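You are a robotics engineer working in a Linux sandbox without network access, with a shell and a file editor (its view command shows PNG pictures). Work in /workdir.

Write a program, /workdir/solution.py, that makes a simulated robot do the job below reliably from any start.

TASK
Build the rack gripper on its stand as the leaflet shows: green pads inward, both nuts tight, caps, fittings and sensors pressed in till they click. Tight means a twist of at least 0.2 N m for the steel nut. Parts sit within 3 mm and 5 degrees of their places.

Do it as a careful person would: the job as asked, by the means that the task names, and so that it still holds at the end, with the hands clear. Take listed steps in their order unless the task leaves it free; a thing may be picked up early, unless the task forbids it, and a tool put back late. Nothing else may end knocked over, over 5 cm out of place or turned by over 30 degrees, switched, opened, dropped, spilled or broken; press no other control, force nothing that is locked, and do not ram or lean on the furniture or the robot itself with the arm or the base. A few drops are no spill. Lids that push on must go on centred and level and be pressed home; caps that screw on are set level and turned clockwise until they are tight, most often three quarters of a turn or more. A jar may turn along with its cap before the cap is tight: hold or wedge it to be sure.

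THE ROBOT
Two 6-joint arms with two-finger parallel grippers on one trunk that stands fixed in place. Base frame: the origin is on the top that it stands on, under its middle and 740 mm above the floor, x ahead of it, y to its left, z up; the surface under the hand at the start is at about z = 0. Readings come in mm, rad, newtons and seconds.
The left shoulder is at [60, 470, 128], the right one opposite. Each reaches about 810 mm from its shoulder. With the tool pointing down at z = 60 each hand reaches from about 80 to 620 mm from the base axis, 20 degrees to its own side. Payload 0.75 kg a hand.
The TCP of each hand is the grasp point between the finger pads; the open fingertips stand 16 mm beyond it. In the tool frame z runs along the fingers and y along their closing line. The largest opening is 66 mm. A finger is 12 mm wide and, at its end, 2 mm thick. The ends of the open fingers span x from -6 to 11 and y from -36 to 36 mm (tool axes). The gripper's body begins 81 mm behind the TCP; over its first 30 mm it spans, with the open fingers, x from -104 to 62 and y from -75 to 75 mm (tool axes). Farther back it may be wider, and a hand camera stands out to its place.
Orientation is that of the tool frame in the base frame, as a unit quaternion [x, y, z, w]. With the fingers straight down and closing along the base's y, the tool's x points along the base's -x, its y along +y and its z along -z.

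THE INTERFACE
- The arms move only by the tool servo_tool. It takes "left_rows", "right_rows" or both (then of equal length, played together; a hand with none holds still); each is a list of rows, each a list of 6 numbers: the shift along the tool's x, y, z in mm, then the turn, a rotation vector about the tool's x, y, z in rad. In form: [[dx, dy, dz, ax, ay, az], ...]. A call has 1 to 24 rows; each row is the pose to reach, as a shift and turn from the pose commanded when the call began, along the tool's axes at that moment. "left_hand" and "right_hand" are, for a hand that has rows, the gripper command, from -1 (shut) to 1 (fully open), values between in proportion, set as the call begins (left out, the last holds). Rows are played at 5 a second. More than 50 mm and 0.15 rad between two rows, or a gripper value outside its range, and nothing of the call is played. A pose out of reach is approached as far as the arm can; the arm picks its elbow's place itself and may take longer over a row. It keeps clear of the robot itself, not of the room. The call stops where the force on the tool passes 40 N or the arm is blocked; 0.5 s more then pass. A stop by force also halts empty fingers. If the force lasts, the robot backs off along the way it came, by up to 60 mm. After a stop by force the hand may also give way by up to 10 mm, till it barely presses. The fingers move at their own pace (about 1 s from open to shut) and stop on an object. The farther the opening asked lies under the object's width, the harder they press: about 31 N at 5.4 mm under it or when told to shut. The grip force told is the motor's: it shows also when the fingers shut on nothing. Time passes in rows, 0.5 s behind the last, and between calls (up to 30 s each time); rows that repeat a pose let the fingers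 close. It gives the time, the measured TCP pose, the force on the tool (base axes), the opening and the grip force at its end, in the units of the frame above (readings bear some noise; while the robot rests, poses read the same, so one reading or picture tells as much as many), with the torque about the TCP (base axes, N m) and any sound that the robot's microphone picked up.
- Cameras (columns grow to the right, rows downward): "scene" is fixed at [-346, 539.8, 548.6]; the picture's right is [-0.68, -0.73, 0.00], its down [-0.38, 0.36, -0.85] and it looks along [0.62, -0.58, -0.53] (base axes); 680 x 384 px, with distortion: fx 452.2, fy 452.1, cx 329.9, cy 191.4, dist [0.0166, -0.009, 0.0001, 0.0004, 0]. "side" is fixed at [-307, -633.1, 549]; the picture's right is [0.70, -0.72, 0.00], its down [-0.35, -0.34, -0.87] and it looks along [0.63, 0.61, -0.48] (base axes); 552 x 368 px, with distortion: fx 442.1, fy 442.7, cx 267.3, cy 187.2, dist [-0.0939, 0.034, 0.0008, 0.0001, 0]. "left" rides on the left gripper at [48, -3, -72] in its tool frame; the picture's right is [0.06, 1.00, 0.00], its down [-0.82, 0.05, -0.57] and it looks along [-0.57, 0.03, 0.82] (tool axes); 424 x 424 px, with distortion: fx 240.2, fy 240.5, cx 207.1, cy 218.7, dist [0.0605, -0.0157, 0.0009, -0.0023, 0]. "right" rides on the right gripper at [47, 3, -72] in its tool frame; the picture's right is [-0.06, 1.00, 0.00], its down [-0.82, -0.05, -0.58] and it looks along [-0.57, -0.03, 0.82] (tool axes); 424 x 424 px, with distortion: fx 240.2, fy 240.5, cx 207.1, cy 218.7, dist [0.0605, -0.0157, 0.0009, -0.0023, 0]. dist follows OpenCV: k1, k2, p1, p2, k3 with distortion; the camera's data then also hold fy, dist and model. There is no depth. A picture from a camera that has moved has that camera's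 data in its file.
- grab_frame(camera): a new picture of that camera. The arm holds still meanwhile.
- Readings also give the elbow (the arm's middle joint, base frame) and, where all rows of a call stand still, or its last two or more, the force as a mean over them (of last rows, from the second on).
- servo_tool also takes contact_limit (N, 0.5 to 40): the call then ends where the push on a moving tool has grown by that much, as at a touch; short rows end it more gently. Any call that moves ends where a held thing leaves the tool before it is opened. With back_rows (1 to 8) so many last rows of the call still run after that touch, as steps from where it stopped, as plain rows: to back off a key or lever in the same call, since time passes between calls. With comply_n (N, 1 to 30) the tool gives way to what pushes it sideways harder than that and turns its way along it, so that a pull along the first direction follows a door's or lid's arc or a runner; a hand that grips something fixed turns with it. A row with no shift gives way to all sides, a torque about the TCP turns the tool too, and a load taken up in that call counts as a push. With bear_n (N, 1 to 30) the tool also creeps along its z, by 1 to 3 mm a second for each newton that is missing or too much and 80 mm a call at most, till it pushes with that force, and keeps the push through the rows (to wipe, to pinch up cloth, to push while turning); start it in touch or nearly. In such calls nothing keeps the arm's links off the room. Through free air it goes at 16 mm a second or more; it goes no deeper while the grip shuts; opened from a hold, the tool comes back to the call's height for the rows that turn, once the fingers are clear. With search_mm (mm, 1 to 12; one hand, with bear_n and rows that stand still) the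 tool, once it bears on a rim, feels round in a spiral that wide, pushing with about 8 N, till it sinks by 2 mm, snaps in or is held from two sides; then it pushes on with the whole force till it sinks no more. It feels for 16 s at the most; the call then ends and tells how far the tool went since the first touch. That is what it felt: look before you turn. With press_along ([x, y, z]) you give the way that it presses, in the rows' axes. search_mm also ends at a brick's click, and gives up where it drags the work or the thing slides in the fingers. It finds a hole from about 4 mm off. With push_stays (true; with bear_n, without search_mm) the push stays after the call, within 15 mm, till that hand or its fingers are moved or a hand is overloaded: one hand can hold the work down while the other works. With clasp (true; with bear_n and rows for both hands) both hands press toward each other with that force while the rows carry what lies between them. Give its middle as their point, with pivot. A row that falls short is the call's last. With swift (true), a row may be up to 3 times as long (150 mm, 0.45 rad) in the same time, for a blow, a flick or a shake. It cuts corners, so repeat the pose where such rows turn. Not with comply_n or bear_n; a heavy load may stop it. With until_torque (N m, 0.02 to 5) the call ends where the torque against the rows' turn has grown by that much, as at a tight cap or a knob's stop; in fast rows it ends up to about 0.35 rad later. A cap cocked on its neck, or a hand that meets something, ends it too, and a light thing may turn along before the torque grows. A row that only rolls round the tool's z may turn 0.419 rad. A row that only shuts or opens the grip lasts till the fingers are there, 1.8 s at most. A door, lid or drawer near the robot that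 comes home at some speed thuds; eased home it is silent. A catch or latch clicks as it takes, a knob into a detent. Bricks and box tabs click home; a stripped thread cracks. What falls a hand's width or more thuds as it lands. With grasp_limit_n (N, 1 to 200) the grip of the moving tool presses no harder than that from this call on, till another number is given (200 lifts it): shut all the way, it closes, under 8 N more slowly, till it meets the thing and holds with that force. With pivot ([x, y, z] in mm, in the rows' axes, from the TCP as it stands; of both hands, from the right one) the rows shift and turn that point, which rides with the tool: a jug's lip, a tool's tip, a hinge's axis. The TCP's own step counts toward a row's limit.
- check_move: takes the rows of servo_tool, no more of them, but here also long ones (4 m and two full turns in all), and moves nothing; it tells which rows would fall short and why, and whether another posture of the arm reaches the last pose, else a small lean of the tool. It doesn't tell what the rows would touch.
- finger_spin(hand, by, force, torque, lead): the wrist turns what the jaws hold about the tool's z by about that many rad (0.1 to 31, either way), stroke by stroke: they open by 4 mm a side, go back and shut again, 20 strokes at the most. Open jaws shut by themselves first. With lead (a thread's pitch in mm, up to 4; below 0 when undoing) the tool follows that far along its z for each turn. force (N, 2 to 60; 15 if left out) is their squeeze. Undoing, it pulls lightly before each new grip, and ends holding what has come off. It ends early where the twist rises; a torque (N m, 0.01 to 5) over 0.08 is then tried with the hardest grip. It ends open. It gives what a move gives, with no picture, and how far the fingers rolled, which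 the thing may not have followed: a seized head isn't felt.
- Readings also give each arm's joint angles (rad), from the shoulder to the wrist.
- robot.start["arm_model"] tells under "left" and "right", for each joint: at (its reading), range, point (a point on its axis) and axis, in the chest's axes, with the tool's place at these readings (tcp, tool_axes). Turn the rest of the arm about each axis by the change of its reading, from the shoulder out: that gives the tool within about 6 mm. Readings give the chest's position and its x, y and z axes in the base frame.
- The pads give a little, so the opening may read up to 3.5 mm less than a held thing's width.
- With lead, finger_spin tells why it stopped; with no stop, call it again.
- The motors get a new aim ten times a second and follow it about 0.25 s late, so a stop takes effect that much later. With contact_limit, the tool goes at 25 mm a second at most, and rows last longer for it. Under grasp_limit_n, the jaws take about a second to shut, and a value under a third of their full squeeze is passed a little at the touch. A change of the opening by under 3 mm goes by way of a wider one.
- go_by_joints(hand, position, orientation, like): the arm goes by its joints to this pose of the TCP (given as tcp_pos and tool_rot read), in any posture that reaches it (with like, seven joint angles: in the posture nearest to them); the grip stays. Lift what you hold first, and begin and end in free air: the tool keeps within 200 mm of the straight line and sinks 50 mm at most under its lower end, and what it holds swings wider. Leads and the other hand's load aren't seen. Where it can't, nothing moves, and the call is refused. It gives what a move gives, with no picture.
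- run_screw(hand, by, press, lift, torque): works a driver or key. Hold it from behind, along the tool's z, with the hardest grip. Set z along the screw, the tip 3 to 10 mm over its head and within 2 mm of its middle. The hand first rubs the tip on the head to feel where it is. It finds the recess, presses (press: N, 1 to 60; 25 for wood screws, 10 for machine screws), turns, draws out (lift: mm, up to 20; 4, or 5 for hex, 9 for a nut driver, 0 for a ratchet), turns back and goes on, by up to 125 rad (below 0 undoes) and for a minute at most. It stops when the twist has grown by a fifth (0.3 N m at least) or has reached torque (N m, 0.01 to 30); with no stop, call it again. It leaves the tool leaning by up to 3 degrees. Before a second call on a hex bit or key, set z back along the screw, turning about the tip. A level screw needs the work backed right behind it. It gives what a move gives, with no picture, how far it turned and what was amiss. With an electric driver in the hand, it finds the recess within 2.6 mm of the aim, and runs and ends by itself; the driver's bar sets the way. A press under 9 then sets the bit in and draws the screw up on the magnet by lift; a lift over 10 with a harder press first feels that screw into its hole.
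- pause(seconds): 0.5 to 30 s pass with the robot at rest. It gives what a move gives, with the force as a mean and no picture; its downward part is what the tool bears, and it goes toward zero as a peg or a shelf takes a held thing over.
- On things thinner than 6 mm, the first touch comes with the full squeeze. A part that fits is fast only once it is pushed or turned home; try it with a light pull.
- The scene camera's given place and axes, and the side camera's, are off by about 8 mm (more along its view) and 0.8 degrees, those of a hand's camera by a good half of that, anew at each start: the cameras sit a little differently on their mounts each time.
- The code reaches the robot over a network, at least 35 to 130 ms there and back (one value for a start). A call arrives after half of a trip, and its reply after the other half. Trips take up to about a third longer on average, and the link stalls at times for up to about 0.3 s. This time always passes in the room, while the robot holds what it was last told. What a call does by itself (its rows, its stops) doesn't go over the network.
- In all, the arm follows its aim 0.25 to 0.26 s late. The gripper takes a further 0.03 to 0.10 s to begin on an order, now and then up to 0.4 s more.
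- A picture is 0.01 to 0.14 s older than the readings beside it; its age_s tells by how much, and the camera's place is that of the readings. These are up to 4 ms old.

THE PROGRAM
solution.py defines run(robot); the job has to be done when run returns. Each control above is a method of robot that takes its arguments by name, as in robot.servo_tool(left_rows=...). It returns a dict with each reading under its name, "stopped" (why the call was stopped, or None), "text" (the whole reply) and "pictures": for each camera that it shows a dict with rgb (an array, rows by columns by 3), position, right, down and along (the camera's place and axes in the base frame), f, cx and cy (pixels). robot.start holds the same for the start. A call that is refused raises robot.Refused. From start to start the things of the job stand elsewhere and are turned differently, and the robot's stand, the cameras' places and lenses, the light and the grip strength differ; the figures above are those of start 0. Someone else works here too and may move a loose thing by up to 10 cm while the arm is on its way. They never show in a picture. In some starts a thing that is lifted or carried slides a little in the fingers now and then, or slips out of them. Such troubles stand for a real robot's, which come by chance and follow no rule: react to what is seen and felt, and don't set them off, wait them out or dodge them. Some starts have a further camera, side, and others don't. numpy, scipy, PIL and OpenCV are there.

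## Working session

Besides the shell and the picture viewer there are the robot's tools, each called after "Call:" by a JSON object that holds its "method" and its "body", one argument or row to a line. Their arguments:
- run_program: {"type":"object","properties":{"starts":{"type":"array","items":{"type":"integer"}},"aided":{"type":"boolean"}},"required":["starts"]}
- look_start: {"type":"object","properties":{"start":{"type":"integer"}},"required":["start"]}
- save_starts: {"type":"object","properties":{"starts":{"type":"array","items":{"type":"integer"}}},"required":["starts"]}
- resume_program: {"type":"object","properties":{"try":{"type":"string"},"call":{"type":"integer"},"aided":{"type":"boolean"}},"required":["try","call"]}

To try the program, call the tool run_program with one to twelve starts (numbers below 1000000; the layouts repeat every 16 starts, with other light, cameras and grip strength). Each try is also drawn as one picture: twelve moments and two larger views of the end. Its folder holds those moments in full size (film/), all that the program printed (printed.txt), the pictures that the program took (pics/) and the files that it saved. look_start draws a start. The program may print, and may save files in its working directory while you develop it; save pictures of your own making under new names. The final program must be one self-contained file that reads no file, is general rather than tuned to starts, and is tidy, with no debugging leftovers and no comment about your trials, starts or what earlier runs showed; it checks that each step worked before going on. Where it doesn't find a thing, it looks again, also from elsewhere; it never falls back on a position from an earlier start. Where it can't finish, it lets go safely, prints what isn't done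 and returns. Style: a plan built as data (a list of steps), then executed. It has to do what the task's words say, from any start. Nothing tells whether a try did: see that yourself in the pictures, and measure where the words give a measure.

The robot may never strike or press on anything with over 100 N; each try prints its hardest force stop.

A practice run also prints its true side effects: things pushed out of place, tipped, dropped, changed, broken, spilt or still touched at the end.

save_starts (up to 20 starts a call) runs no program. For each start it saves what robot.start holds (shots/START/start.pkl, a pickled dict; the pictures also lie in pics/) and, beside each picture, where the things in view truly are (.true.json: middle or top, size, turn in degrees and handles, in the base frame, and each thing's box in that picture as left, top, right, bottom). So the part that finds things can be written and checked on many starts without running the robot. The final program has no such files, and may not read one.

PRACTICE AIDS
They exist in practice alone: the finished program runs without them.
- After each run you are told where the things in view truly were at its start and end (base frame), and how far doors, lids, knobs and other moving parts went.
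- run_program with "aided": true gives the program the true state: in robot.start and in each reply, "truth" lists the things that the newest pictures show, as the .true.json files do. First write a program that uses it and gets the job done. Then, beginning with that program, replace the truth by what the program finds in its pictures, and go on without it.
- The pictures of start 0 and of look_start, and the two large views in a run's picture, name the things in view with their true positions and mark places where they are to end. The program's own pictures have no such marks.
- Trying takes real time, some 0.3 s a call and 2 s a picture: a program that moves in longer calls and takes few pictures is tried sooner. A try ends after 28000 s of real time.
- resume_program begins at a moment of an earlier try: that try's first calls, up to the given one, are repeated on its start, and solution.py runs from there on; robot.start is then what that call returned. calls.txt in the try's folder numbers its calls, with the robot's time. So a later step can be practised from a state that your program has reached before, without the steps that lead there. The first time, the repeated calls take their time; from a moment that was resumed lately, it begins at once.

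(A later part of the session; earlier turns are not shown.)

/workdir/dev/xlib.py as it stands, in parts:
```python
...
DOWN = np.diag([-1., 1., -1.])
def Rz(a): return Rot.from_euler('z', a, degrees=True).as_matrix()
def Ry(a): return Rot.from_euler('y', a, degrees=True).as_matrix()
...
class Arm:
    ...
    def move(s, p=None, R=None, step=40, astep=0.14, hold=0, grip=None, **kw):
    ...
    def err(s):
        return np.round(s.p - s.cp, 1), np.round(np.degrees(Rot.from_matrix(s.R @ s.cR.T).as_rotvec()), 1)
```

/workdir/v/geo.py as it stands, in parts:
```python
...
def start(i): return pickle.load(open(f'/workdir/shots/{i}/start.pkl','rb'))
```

View /workdir/v/a.png

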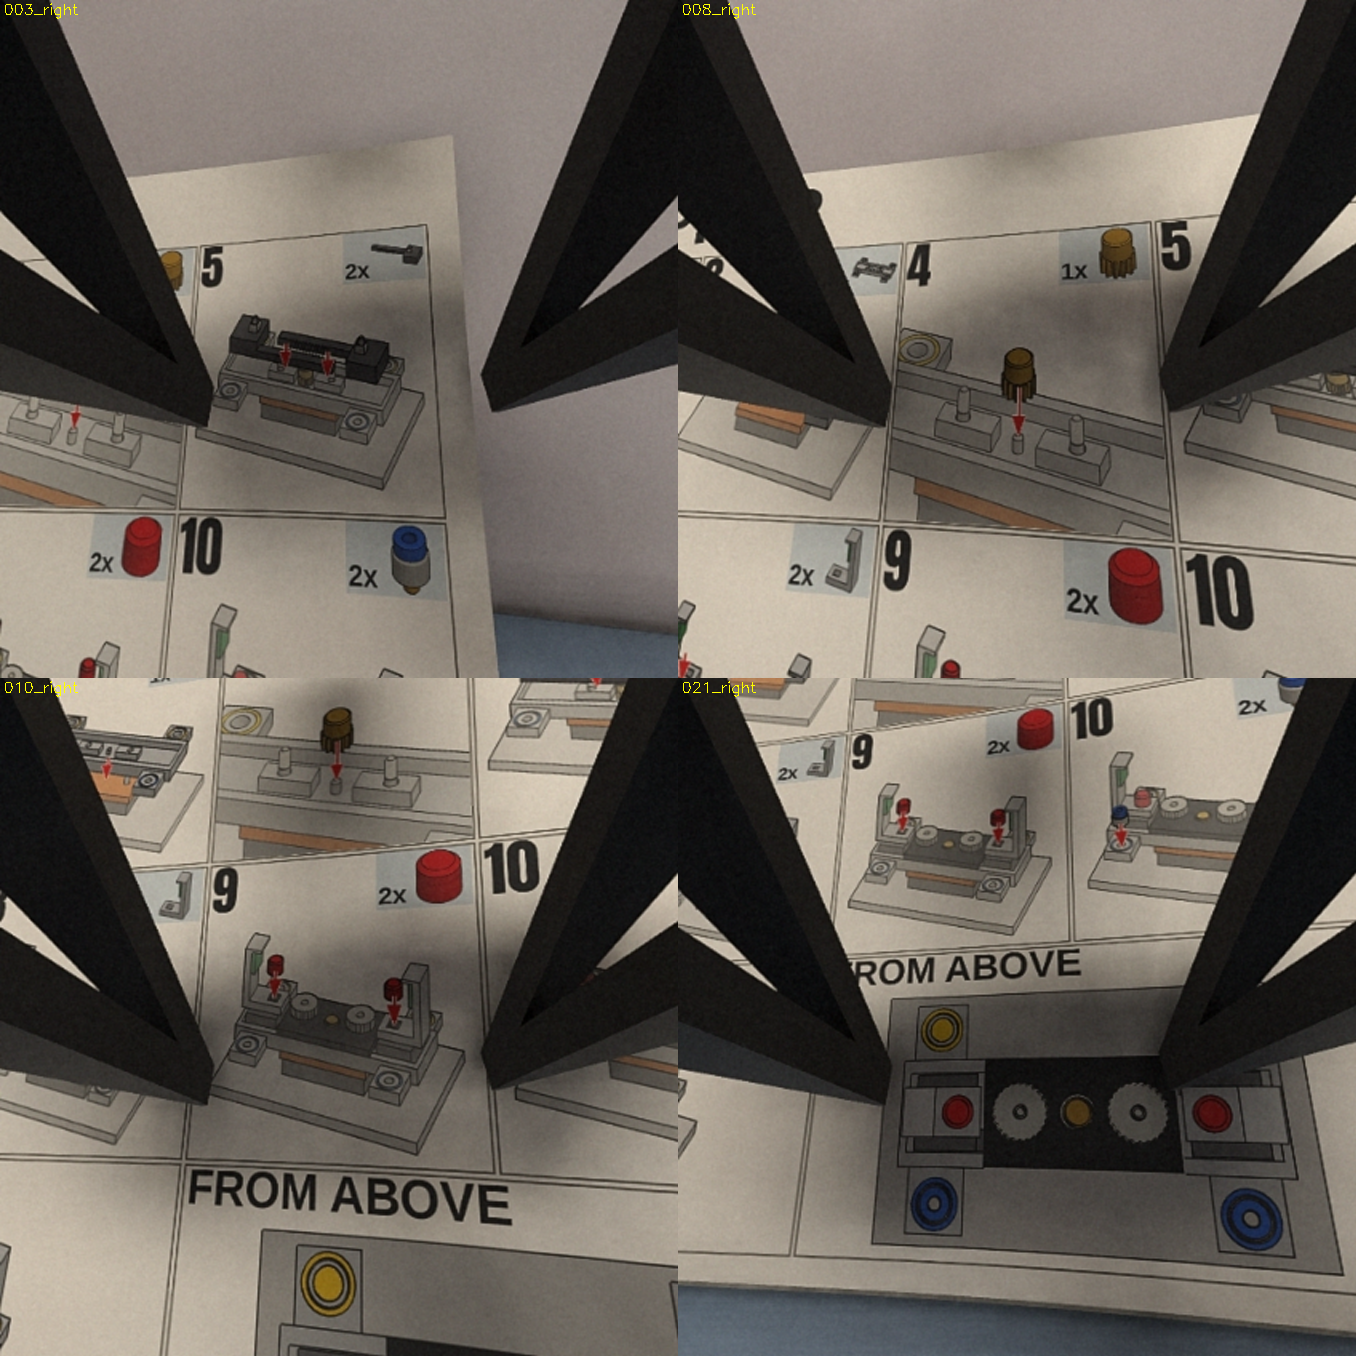

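```bash
cd /workdir; pip list 2>/dev/null | head -40; which gcc cc g++ clang; cat >> dev/xlib.py <<'E'
LOG = []
def shot(robot, arm, tag=''):
    g = robot.grab_frame(camera=arm.side)
    rep = {k: v for k, v in arm.rep.items() if k not in ('pictures',)}
    LOG.append(dict(tag=tag, side=arm.side, pic=g['pictures'][arm.side], rep=rep, cp=arm.cp.copy(), cR=arm.cR.copy()))
    return g['pictures'][arm.side]
def save(name='log.pkl'):
    pickle.dump(LOG, open(name, 'wb'))
def wrist_dist(side, p, R):
    return np.linalg.norm(np.array(p) - R[:, 2] * 200 - [60, 470 if side == 'left' else -470, 128])
def look_pose(side, tgt, yaw, dist, tilt=0, off=0):
    R = Rz(yaw) @ Ry(-tilt) @ DOWN
    a = np.radians(34.8 - off)
    cam = np.array(tgt, float) - R @ np.array([-np.sin(a), 0, np.cos(a)]) * dist
    return cam - R @ np.array([47.5, -3 if side == 'left' else 3, -72]), R
E
cat > dev/x1.py <<'E'
def run(robot):
    import os
    print(os.getcwd(), os.listdir('.'), os.cpu_count(), os.path.exists('/workdir/dev'))
    t0 = time.time()
    L = Arm(robot, 'left'); Rr = Arm(robot, 'right')
    LOG.append(dict(tag='start', rep={k: v for k, v in robot.start.items() if k != 'pictures'}))
    Rr.move([250, -330, 260])
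    def views(arm, tag, tgt, lst, zsafe=150):
        for yaw, dist, tilt, off in lst:
            p, R = look_pose(arm.side, tgt, yaw, dist, tilt, off)
            if wrist_dist(arm.side, p, R) > 598: print('skip', tag, yaw); continue
            arm.move([arm.cp[0], arm.cp[1], max(zsafe, arm.cp[2])])
            arm.move([p[0], p[1], max(zsafe, p[2])], R)
            arm.move(p, R, hold=2)
            print(tag, yaw, np.round(p), arm.err(), arm.F, round(time.time() - t0, 1))
            shot(robot, arm, tag)
    views(L, 'stand', [335, 45, 20], [(0, 200, 0, 15), (-45, 170, 0, 15), (-90, 170, 0, 15), (-90, 150, 20, 5), (-20, 200, -25, 10), (-130, 190, 0, 15)])
    views(L, 'plate', [326, 291, 5], [(0, 130, 0, 20), (-90, 130, 0, 20)])
    views(L, 'cover', [449, 315, 5], [(0, 140, 0, 20), (-60, 140, 0, 20)])
    views(L, 'pinion', [415, 123, 10], [(-60, 105, 0, 25), (-60, 125, 25, 5)])
    views(L, 'housing', [148, 258, 10], [(-90, 170, 0, 20), (-100, 130, -10, 25), (-10, 170, 0, 20), (-10, 120, 0, 20), (-50, 130, 0, 15), (-90, 130, 15, 10)])
    views(L, 'fitting', [118, 107, 14], [(-40, 105, 0, 25), (-40, 120, 25, 5)])
    L.move([L.cp[0], L.cp[1], 200]); L.move([250, 330, 260], DOWN)
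    views(Rr, 'nut', [263, -384, 8], [(0, 105, 0, 25), (30, 125, 20, 5)])
    views(Rr, 'finger', [286, -163, 40], [(35, 150, 0, 15), (80, 150, 0, 15), (125, 150, 0, 15), (125, 140, 20, 0), (35, 140, 20, 0), (-10, 150, 0, 15), (-55, 150, 0, 15)])
    views(Rr, 'sensor', [136, -38, 20], [(70, 115, 0, 25), (70, 125, 25, 5)])
    views(Rr, 'cap', [127, -114, 8], [(70, 110, 0, 25)])
    views(Rr, 'jaw', [527, -286, 15], [(-26, 140, 0, 15), (64, 140, 0, 15), (64, 140, 20, 5), (20, 140, 0, 15), (-70, 140, 0, 15), (-116, 140, 0, 15)])
    views(Rr, 'jaw2', [52, -212, 15], [(115, 140, 0, 15), (115, 140, 20, 5), (70, 130, 0, 15), (25, 130, 0, 15), (-20, 130, 0, 15), (-65, 130, 0, 15)])
    save()
E
cat dev/xlib.py dev/x1.py > solution.py
```

```text
which: no gcc in (/usr/local/sbin:/usr/local/bin:/usr/sbin:/usr/bin:/sbin:/bin)
which: no cc in (/usr/local/sbin:/usr/local/bin:/usr/sbin:/usr/bin:/sbin:/bin)
which: no g++ in (/usr/local/sbin:/usr/local/bin:/usr/sbin:/usr/bin:/sbin:/bin)
which: no clang in (/usr/local/sbin:/usr/local/bin:/usr/sbin:/usr/bin:/sbin:/bin)
```

Call:
{"method": "run_program", "body": {
  "starts": [0]
}}

```text
start 0: the program ran to its end; ended at 200 s after 175 calls; force stops 0; side effects: none; picture: runs/005_start0/film.png
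truly, at the start (base frame, mm): wrist plate middle [326.0, 291.0, 5.0], turned 90.0 degrees; gripper housing middle [148.0, 258.0, 9.0], turned -8.0 degrees; brass pinion middle [415.0, 123.0, 11.0], turned 45.0 degrees; gripper cover middle [449.0, 315.0, 4.0], turned -9.0 degrees; toothed jaw middle [52.0, -212.0, 21.0], turned -155.0 degrees; gripper finger middle [413.0, -223.0, 40.0], turned 84.0 degrees; toothed jaw middle [527.0, -286.0, 21.0], turned 154.0 degrees; gripper finger middle [286.0, -163.0, 40.0], turned 125.0 degrees; steel nut middle [263.0, -384.0, 8.0], turned -147.0 degrees; finger cap middle [443.0, 17.0, 8.0], turned -137.0 degrees; air fitting middle [118.0, 107.0, 14.0], turned 63.0 degrees; jaw sensor middle [136.0, -38.0, 20.0], turned 119.0 degrees; steel nut middle [182.0, -135.0, 8.0], turned -54.0 degrees; finger cap middle [127.0, -114.0, 8.0], turned -100.0 degrees; air fitting middle [310.0, -267.0, 14.0], turned -112.0 degrees; jaw sensor middle [398.0, -329.0, 20.0], turned -81.0 degrees
truly, at the end (base frame, mm): wrist plate middle [326.0, 291.0, 5.0], turned 90.0 degrees; gripper housing middle [148.0, 258.0, 9.0], turned -8.0 degrees; brass pinion middle [415.0, 123.0, 11.0], turned 45.0 degrees; gripper cover middle [449.0, 315.0, 4.0], turned -9.0 degrees; toothed jaw middle [52.0, -212.0, 21.0], turned -155.0 degrees; gripper finger middle [413.0, -223.0, 40.0], turned 84.0 degrees; toothed jaw middle [527.0, -286.0, 21.0], turned 154.0 degrees; gripper finger middle [286.0, -163.0, 40.0], turned 125.0 degrees; steel nut middle [263.0, -384.0, 8.0], turned -147.0 degrees; finger cap middle [443.0, 17.0, 8.0], turned -137.0 degrees; air fitting middle [118.0, 107.0, 14.0], turned 63.0 degrees; jaw sensor middle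 [136.0, -38.0, 20.0], turned 119.0 degrees; steel nut middle [182.0, -135.0, 8.0], turned -54.0 degrees; finger cap middle [127.0, -114.0, 8.0], turned -100.0 degrees; air fitting middle [310.0, -267.0, 14.0], turned -112.0 degrees; jaw sensor middle [398.0, -329.0, 20.0], turned -81.0 degrees
6.1
nut 0 [ 293. -387.   39.] (array([1. , 2.9, 5.6]), array([ 0.7, -0.7, -0.3])) [ 1.9 -0.7  6.2] 92.5
nut 30 [ 242. -400.   37.] (array([1.7, 1.6, 4.6]), array([ 0.8, -0.7, -0.1])) [ 0.3 -1.3  7. ] 96.6
finger 35 [ 285. -167.  109.] (array([0.6, 1.2, 7.5]), array([ 0.6, -0.4, -0.1])) [0.9 0.9 4.1] 100.6
finger 80 [ 288. -167.  109.] (array([0.8, 2. , 7.2]), array([ 0.8, -0.6,  0.1])) [0.3 2.  5.7] 103.8
finger 125 [ 290. -164.  109.] (array([1. , 1.8, 8.1]), array([ 0.8, -0.5, -0.3])) [1.2 2.5 5.6] 108.9
finger 125 [ 314. -198.   69.] (array([1.6, 1.2, 9.2]), array([ 0.9, -0.8,  0.1])) [1.7 0.9 4.7] 112.9
finger 35 [ 251. -191.   69.] (array([0.8, 1. , 6.8]), array([ 0.7, -0.8,  0.2])) [0.5 0.8 5.3] 117.7
finger -10 [ 282. -165.  109.] (array([1.3, 1. , 7.2]), array([ 0.6, -0.6,  0.1])) [1.4 1.8 4.9] 121.4
finger -55 [ 282. -162.  109.] (array([ 0.4, -0.1,  8.4]), array([ 0.8, -0.5,  0.1])) [1.9 0.7 4.8] 125.4
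sensor 70 [148. -13.  61.] (array([0.8, 1.1, 7.9]), array([ 0.6, -0.5, -0.2])) [0.8 1.7 4.3] 129.6
sensor 70 [129. -66.  47.] (array([-0. ,  1.4,  7.5]), array([ 0.8, -0.6,  0.4])) [0.4 0.8 5.3] 134.4
cap 70 [140. -88.  44.] (array([1.1, 2.4, 7.5]), array([ 0.9, -0.7,  0.2])) [0.1 2.9 5.1] 137.8
jaw -26 [ 526. -289.   75.] (array([-0.2,  1.5,  5.7]), array([ 0.6, -0.3, -0. ])) [3.6 1.9 4.6] 142.3
jaw 64 [ 530. -287.   75.] (array([0.9, 1. , 5.1]), array([ 0.7, -0.2, -0.2])) [3.1 0.4 4.5] 146.6
jaw 64 [ 513. -321.   54.] (array([1.5, 1.1, 6.6]), array([ 0.6, -0.3,  0.1])) [2.6 0.  4.7] 149.7
jaw 20 [ 528. -289.   75.] (array([0.5, 0.1, 7.5]), array([ 0.6, -0.4,  0. ])) [2.1 1.1 4.6] 153.5
jaw -70 [ 524. -287.   75.] (array([2.4, 1.3, 7.3]), array([ 0.8, -0.4, -0. ])) [3.2 0.6 4.4] 157.0
jaw -116 [ 524. -285.   75.] (array([ 1.6, -0.1,  7. ]), array([ 0.9, -0.3,  0.2])) [3.8 0.8 3.7] 160.9
jaw2 115 [  55. -211.   75.] (array([359.4, -56.7,   7.7]), array([ 0.3, -1. , 99.2])) [1.5 0.  5.2] 163.8
jaw2 115 [  71. -245.   54.] (array([379.5,  -3.4,  36.1]), array([ 0.5, -3.4, 99.7])) [12.4  3.2 30. ] 166.8
jaw2 70 [  56. -210.   65.] (array([365.5, -55.5,   6.8]), array([ 18. ,  20.6, 142.4])) [13.5  8.2 -0.8] 171.0
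jaw2 25 [  56. -213.   65.] (array([363.7, -53.3,   5.5]), array([ -27.9,  -13.7, -168. ])) [14.8  8.1 -0.1] 174.3
jaw2 -20 [  54. -216.   65.] (array([368.4, -50.8,   6.6]), array([ -25.8,   -1.6, -123.9])) [15.   8.8 -1.2] 177.5
jaw2 -65 [  51. -216.   65.] (array([370. , -52.2,   6.7]), array([-21.8,   7.3, -79.8])) [14.1  8.6 -1.5] 181.2
```

```bash
cd /workdir/runs; ls; ls 005*/; cat 005*/printed.txt
```

```text
002_start1
003_start0
004_start0
005_start0
calls.txt
film
film.png
log.pkl
pics
printed.txt
solution.py
/workdir/runs/005_start0 ['.link', 'solution.py', 'printed.txt', 'pics'] 2 True
stand 0 [315.  48. 136.] (array([ 2. , -0.7,  8.2]), array([-0.5, -0.3, -0.1])) [ 1.5 -3.   6. ] 3.0
stand -45 [330.  54. 108.] (array([-0.2, -1.7,  8.3]), array([-0.4, -0.4,  0.2])) [ 1.8 -4.5  5.2] 7.5
stand -90 [338.  55. 108.] (array([-0.1, -0.4,  6.1]), array([-0.6, -0.5,  0.2])) [ 2.  -4.4  5.3] 11.9
stand -90 [338.  90.  65.] (array([ 0.1, -0.6,  8.9]), array([-0.4, -0.5, -0.1])) [ 1.7 -2.8  5.4] 15.9
skip stand -20
stand -130 [348.  56. 127.] (array([ 2. , -0.2,  7. ]), array([-0.5, -0.5,  0.2])) [ 2.8 -3.5  6.1] 20.2
plate 0 [340. 294.  59.] (array([ 1.8, -1.5,  7.2]), array([-0.9, -0.5, -0.1])) [ 1.6 -2.   5.2] 26.7
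plate -90 [329. 277.  59.] (array([ 1. , -0. ,  5.3]), array([-0.6, -0.3,  0.2])) [ 2.3 -1.5  6.1] 32.7
cover 0 [461. 318.  68.] (array([-0.4, -1.5,  6.6]), array([-0.7, -0.3, -0.3])) [ 3.4 -1.1  4.8] 37.9
cover -60 [457. 306.  68.] (array([0.5, 0.1, 6. ]), array([-0.7, -0.5,  0.3])) [ 3.3 -0.5  4.6] 42.5
pinion -60 [432.  99.  41.] (array([-0. ,  2. ,  5.7]), array([-0.5, -0.5, -0. ])) [ 4.7 -3.6  4.4] 46.9
pinion -60 [403. 149.  37.] (array([ 1.6, -1.1,  9.2]), array([-0.6, -0.2, -0.1])) [ 2.5 -2.4  5.8] 51.6
housing -90 [151. 254. 102.] (array([ 0.4, -3. ,  6.7]), array([-1. , -0.6, -0.1])) [ 0.9 -0.5  6.5] 56.6
housing -100 [145. 223.  61.] (array([ 1.4, -2.6,  5.5]), array([-0.8, -0.6,  0. ])) [-0.5 -2.   5. ] 60.1
housing -10 [153. 260. 102.] (array([ 1.9, -0.2,  7. ]), array([-1. , -0.7, -0.2])) [-0.5 -2.1  5.9] 65.0
housing -10 [165. 258.  54.] (array([ 2.7, -1.6,  6.8]), array([-1. , -0.7, -0.2])) [ 2.  -0.7  5.5] 68.5
housing -50 [153. 257.  60.] (array([ 2.8, -2.2,  4. ]), array([-0.5, -0.6,  0. ])) [ 1.2 -0.3  6.3] 72.6
housing -90 [151. 277.  53.] (array([ 1. , -0.7,  7.7]), array([-0.9, -0.8,  0.1])) [-1.3 -1.1  7.8] 76.7
fitting -40 [143.  90.  45.] (array([ 1.4, -0.9,  6.7]), array([-0.6, -0.5, -0.2])) [ 0.6 -3.2  4.8] 80.9
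fitting -40 [101. 125.  38.] (array([ 1.1, -2. ,  6.7]), array([-0.8, -0.5,  0.1])) [ 0.6 -2.5  5.9] 86.1
nut 0 [ 293. -387.   39.] (array([1. , 2.9, 5.6]), array([ 0.7, -0.7, -0.3])) [ 1.9 -0.7  6.2] 92.5
nut 30 [ 242. -400.   37.] (array([1.7, 1.6, 4.6]), array([ 0.8, -0.7, -0.1])) [ 0.3 -1.3  7. ] 96.6
finger 35 [ 285. -167.  109.] (array([0.6, 1.2, 7.5]), array([ 0.6, -0.4, -0.1])) [0.9 0.9 4.1] 100.6
finger 80 [ 288. -167.  109.] (array([0.8, 2. , 7.2]), array([ 0.8, -0.6,  0.1])) [0.3 2.  5.7] 103.8
finger 125 [ 290. -164.  109.] (array([1. , 1.8, 8.1]), array([ 0.8, -0.5, -0.3])) [1.2 2.5 5.6] 108.9
finger 125 [ 314. -198.   69.] (array([1.6, 1.2, 9.2]), array([ 0.9, -0.8,  0.1])) [1.7 0.9 4.7] 112.9
finger 35 [ 251. -191.   69.] (array([0.8, 1. , 6.8]), array([ 0.7, -0.8,  0.2])) [0.5 0.8 5.3] 117.7
finger -10 [ 282. -165.  109.] (array([1.3, 1. , 7.2]), array([ 0.6, -0.6,  0.1])) [1.4 1.8 4.9] 121.4
finger -55 [ 282. -162.  109.] (array([ 0.4, -0.1,  8.4]), array([ 0.8, -0.5,  0.1])) [1.9 0.7 4.8] 125.4
sensor 70 [148. -13.  61.] (array([0.8, 1.1, 7.9]), array([ 0.6, -0.5, -0.2])) [0.8 1.7 4.3] 129.6
sensor 70 [129. -66.  47.] (array([-0. ,  1.4,  7.5]), array([ 0.8, -0.6,  0.4])) [0.4 0.8 5.3] 134.4
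cap 70 [140. -88.  44.] (array([1.1, 2.4, 7.5]), array([ 0.9, -0.7,  0.2])) [0.1 2.9 5.1] 137.8
jaw -26 [ 526. -289.   75.] (array([-0.2,  1.5,  5.7]), array([ 0.6, -0.3, -0. ])) [3.6 1.9 4.6] 142.3
jaw 64 [ 530. -287.   75.] (array([0.9, 1. , 5.1]), array([ 0.7, -0.2, -0.2])) [3.1 0.4 4.5] 146.6
jaw 64 [ 513. -321.   54.] (array([1.5, 1.1, 6.6]), array([ 0.6, -0.3,  0.1])) [2.6 0.  4.7] 149.7
jaw 20 [ 528. -289.   75.] (array([0.5, 0.1, 7.5]), array([ 0.6, -0.4,  0. ])) [2.1 1.1 4.6] 153.5
jaw -70 [ 524. -287.   75.] (array([2.4, 1.3, 7.3]), array([ 0.8, -0.4, -0. ])) [3.2 0.6 4.4] 157.0
jaw -116 [ 524. -285.   75.] (array([ 1.6, -0.1,  7. ]), array([ 0.9, -0.3,  0.2])) [3.8 0.8 3.7] 160.9
jaw2 115 [  55. -211.   75.] (array([359.4, -56.7,   7.7]), array([ 0.3, -1. , 99.2])) [1.5 0.  5.2] 163.8
jaw2 115 [  71. -245.   54.] (array([379.5,  -3.4,  36.1]), array([ 0.5, -3.4, 99.7])) [12.4  3.2 30. ] 166.8
jaw2 70 [  56. -210.   65.] (array([365.5, -55.5,   6.8]), array([ 18. ,  20.6, 142.4])) [13.5  8.2 -0.8] 171.0
jaw2 25 [  56. -213.   65.] (array([363.7, -53.3,   5.5]), array([ -27.9,  -13.7, -168. ])) [14.8  8.1 -0.1] 174.3
jaw2 -20 [  54. -216.   65.] (array([368.4, -50.8,   6.6]), array([ -25.8,   -1.6, -123.9])) [15.   8.8 -1.2] 177.5
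jaw2 -65 [  51. -216.   65.] (array([370. , -52.2,   6.7]), array([-21.8,   7.3, -79.8])) [14.1  8.6 -1.5] 181.2
```

```bash
cd /workdir; cat > v/lm.py <<'E'
import sys, cv2, numpy as np, pickle
# lm.py log out scale cols crop(x0,y0,x1,y1|-) idx...
log=pickle.load(open(sys.argv[1],'rb')); out=sys.argv[2]; sc=float(sys.argv[3]); cols=int(sys.argv[4]); crop=sys.argv[5]
ims=[]
for i in map(int,sys.argv[6:]):
    a=log[i]['pic']['rgb'][:,:,::-1]
    if crop!='-':
        x0,y0,x1,y1=map(int,crop.split(',')); a=a[y0:y1,x0:x1]
    a=np.ascontiguousarray(a[::-1,::-1])
    a=cv2.resize(a,None,fx=sc,fy=sc,interpolation=cv2.INTER_CUBIC if sc>=1 else cv2.INTER_AREA)
    cv2.putText(a,f"{i} {log[i]['tag']}",(3,14),0,0.5,(0,255,255),1); ims.append(a)
H=max(a.shape[0] for a in ims);W=max(a.shape[1] for a in ims)
rows=(len(ims)+cols-1)//cols
M=np.zeros((H*rows,W*cols,3),np.uint8)
for i,a in enumerate(ims): M[i//cols*H:i//cols*H+a.shape[0],i%cols*W:i%cols*W+a.shape[1]]=a
cv2.imwrite(out,M)
E
python3 -c "
import pickle
l=pickle.load(open('runs/005_start0/log.pkl','rb')); print([(i,e['tag']) for i,e in enumerate(l)])"
python3 v/lm.py runs/005_start0/log.pkl v/a.png 1.7 2 0,0,424,300 1 2 3 4 5 6
python3 v/lm.py runs/005_start0/log.pkl v/b.png 1.7 2 0,0,424,300 12 13 14 15 16 17
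```

```text
[(0, 'start'), (1, 'stand'), (2, 'stand'), (3, 'stand'), (4, 'stand'), (5, 'stand'), (6, 'plate'), (7, 'plate'), (8, 'cover'), (9, 'cover'), (10, 'pinion'), (11, 'pinion'), (12, 'housing'), (13, 'housing'), (14, 'housing'), (15, 'housing'), (16, 'housing'), (17, 'housing'), (18, 'fitting'), (19, 'fitting'), (20, 'nut'), (21, 'nut'), (22, 'finger'), (23, 'finger'), (24, 'finger'), (25, 'finger'), (26, 'finger'), (27, 'finger'), (28, 'finger'), (29, 'sensor'), (30, 'sensor'), (31, 'cap'), (32, 'jaw'), (33, 'jaw'), (34, 'jaw'), (35, 'jaw'), (36, 'jaw'), (37, 'jaw'), (38, 'jaw2'), (39, 'jaw2'), (40, 'jaw2'), (41, 'jaw2'), (42, 'jaw2'), (43, 'jaw2')]
```

View /workdir/v/a.png

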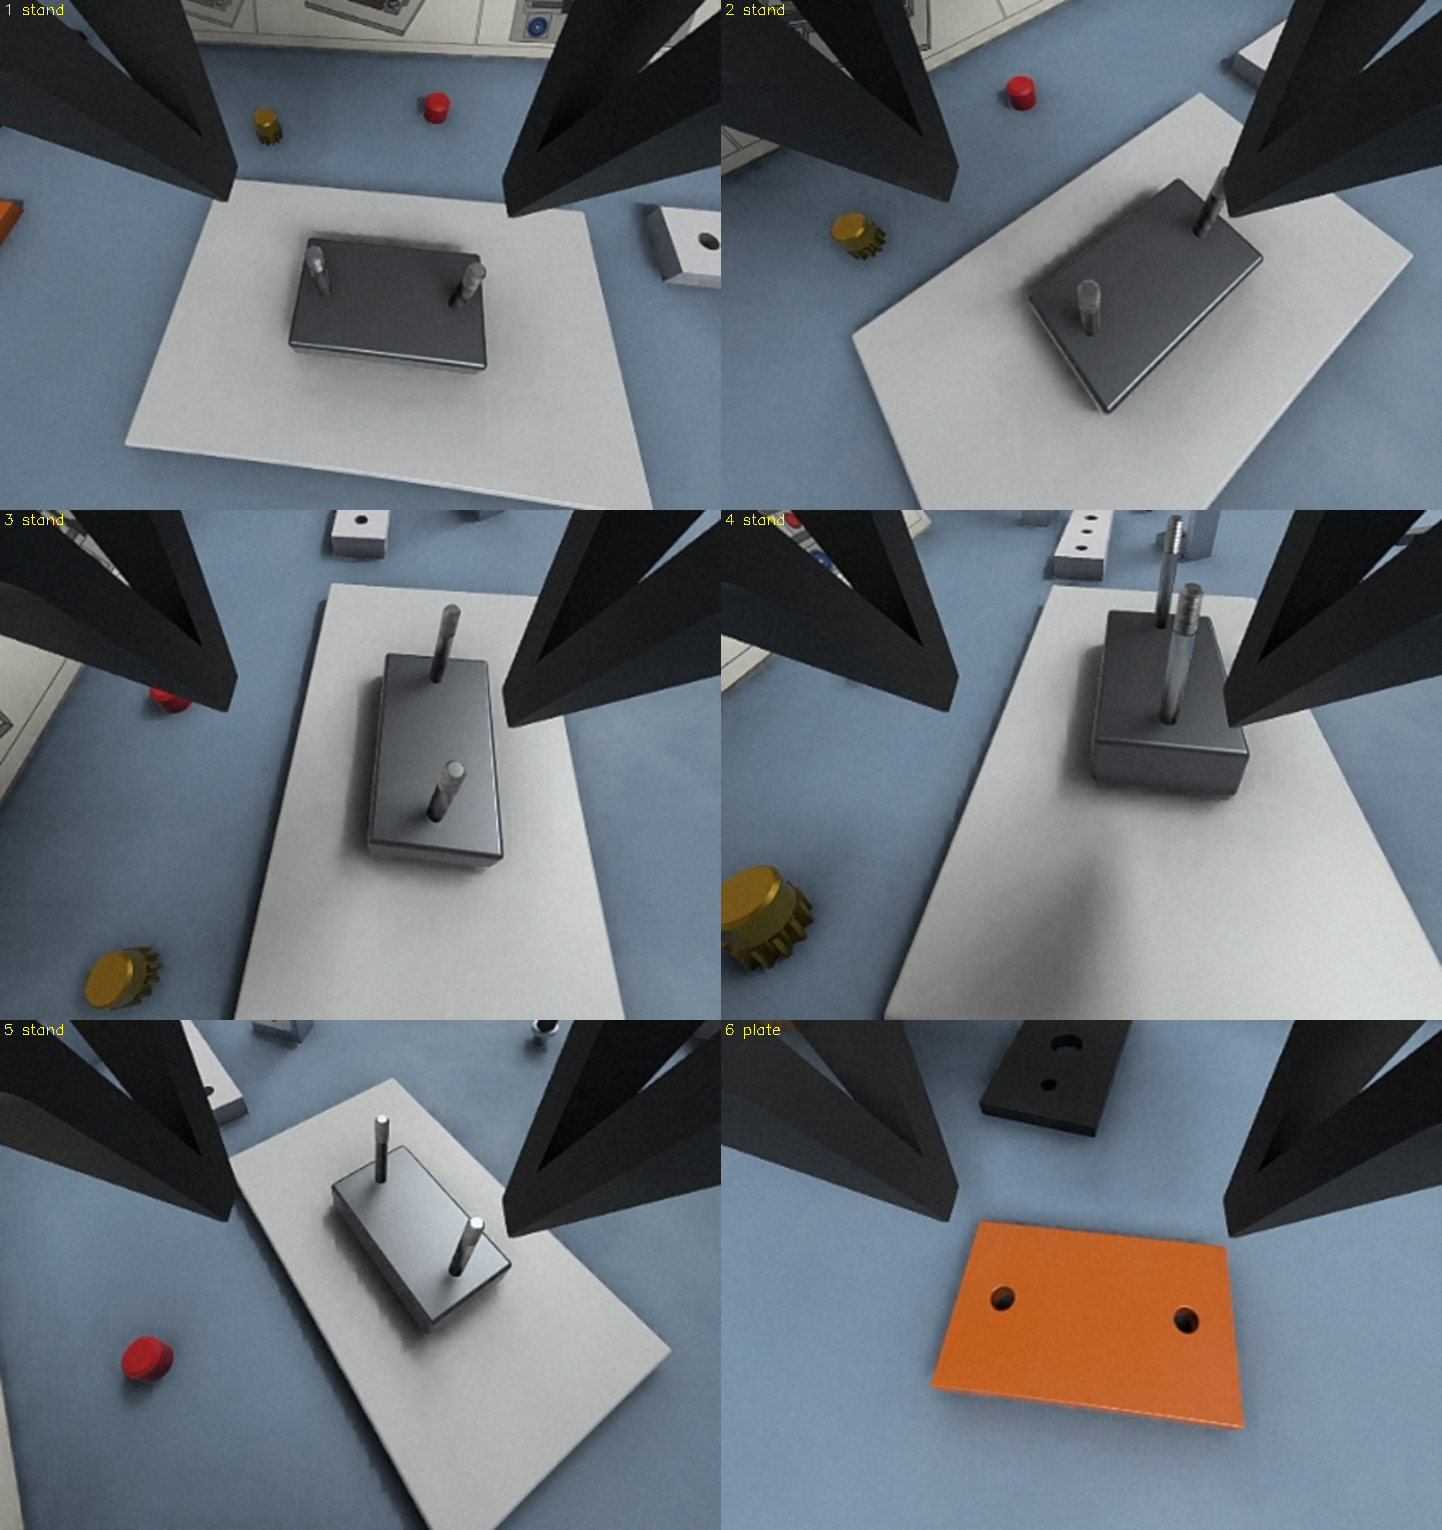

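View /workdir/v/b.png

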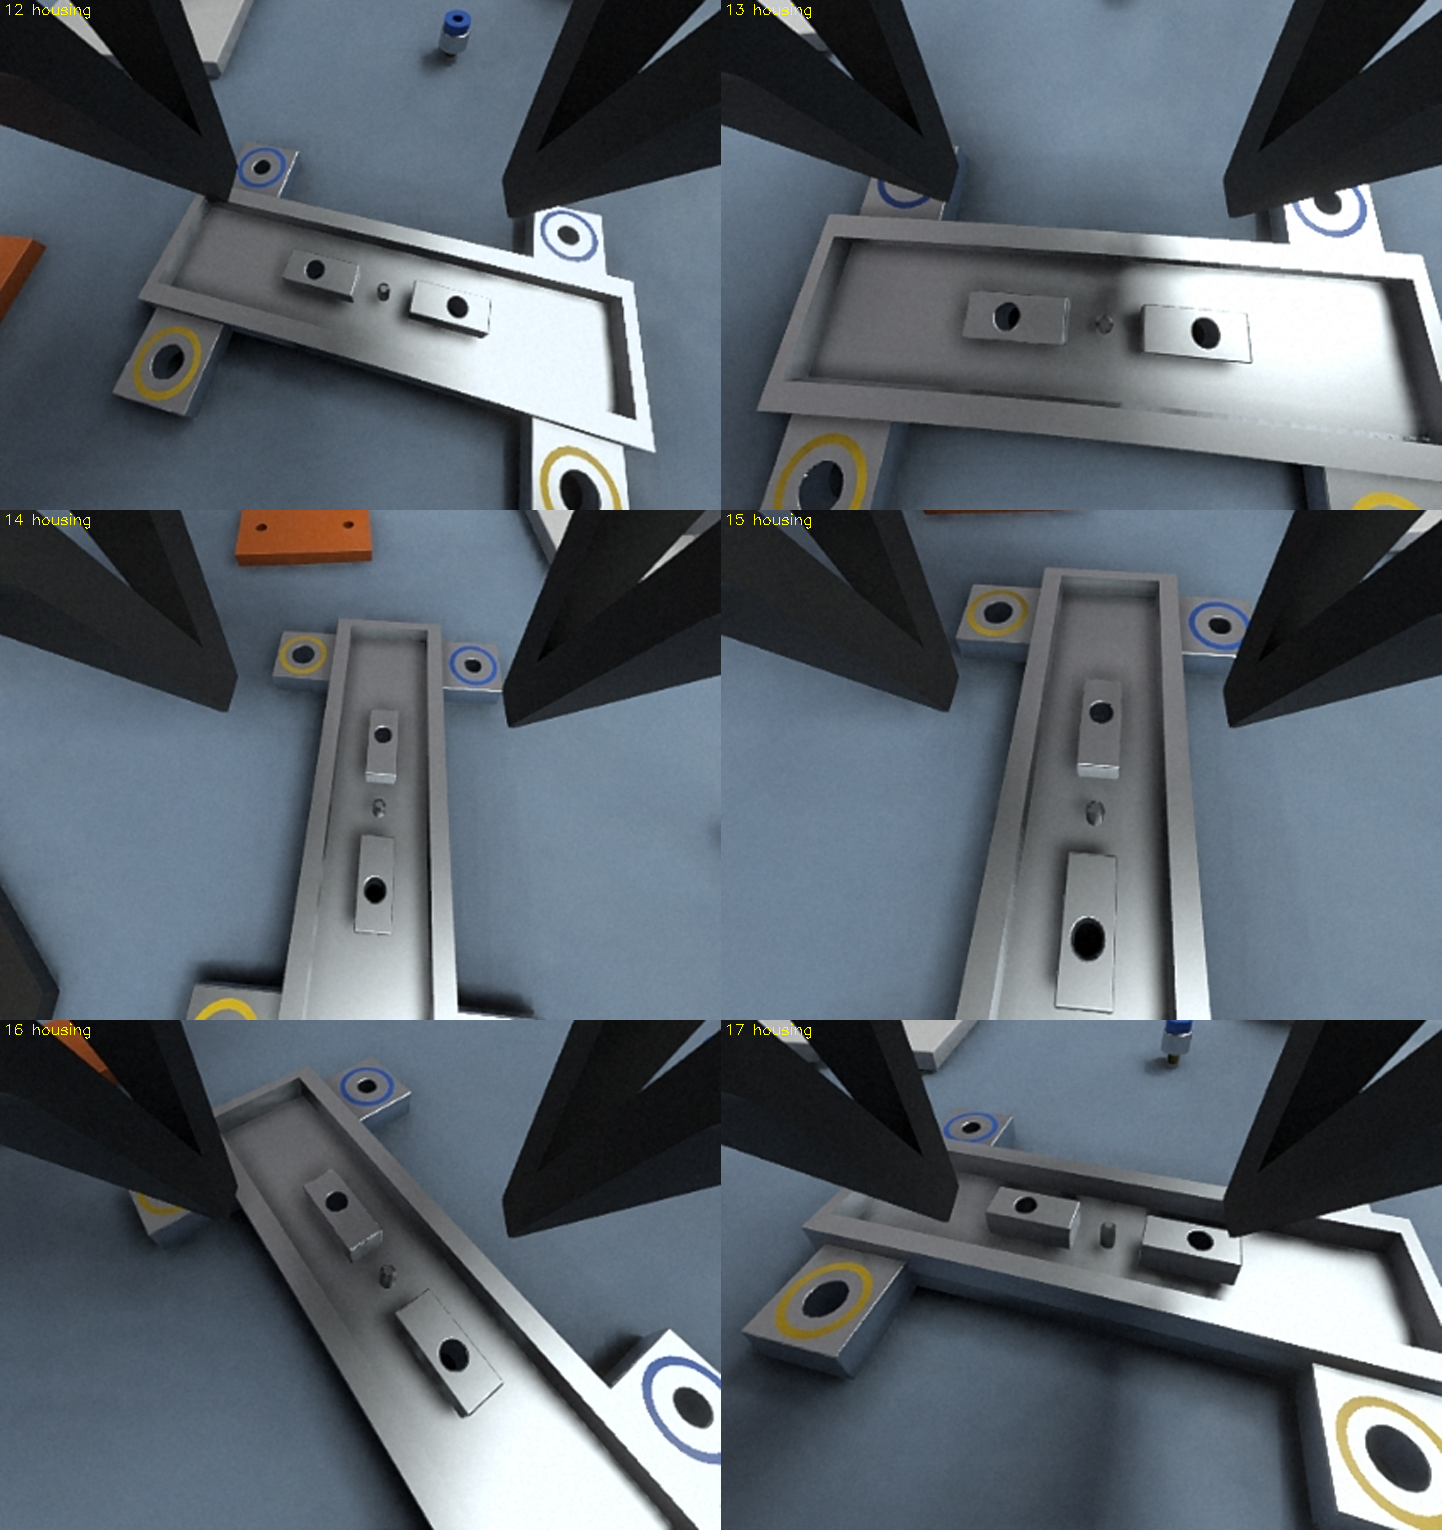

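```bash
cd /workdir; python3 v/lm.py runs/005_start0/log.pkl v/a.png 2.6 3 120,60,300,250 10 11 18 19 20 21 29 30 31
python3 v/lm.py runs/005_start0/log.pkl v/b.png 2 3 90,30,330,270 22 23 24 25 26 27 28 8 9
python3 v/lm.py runs/005_start0/log.pkl v/c.png 1.7 2 0,0,424,300 32 33 34 35 36 37
```

```text
(no output)
```

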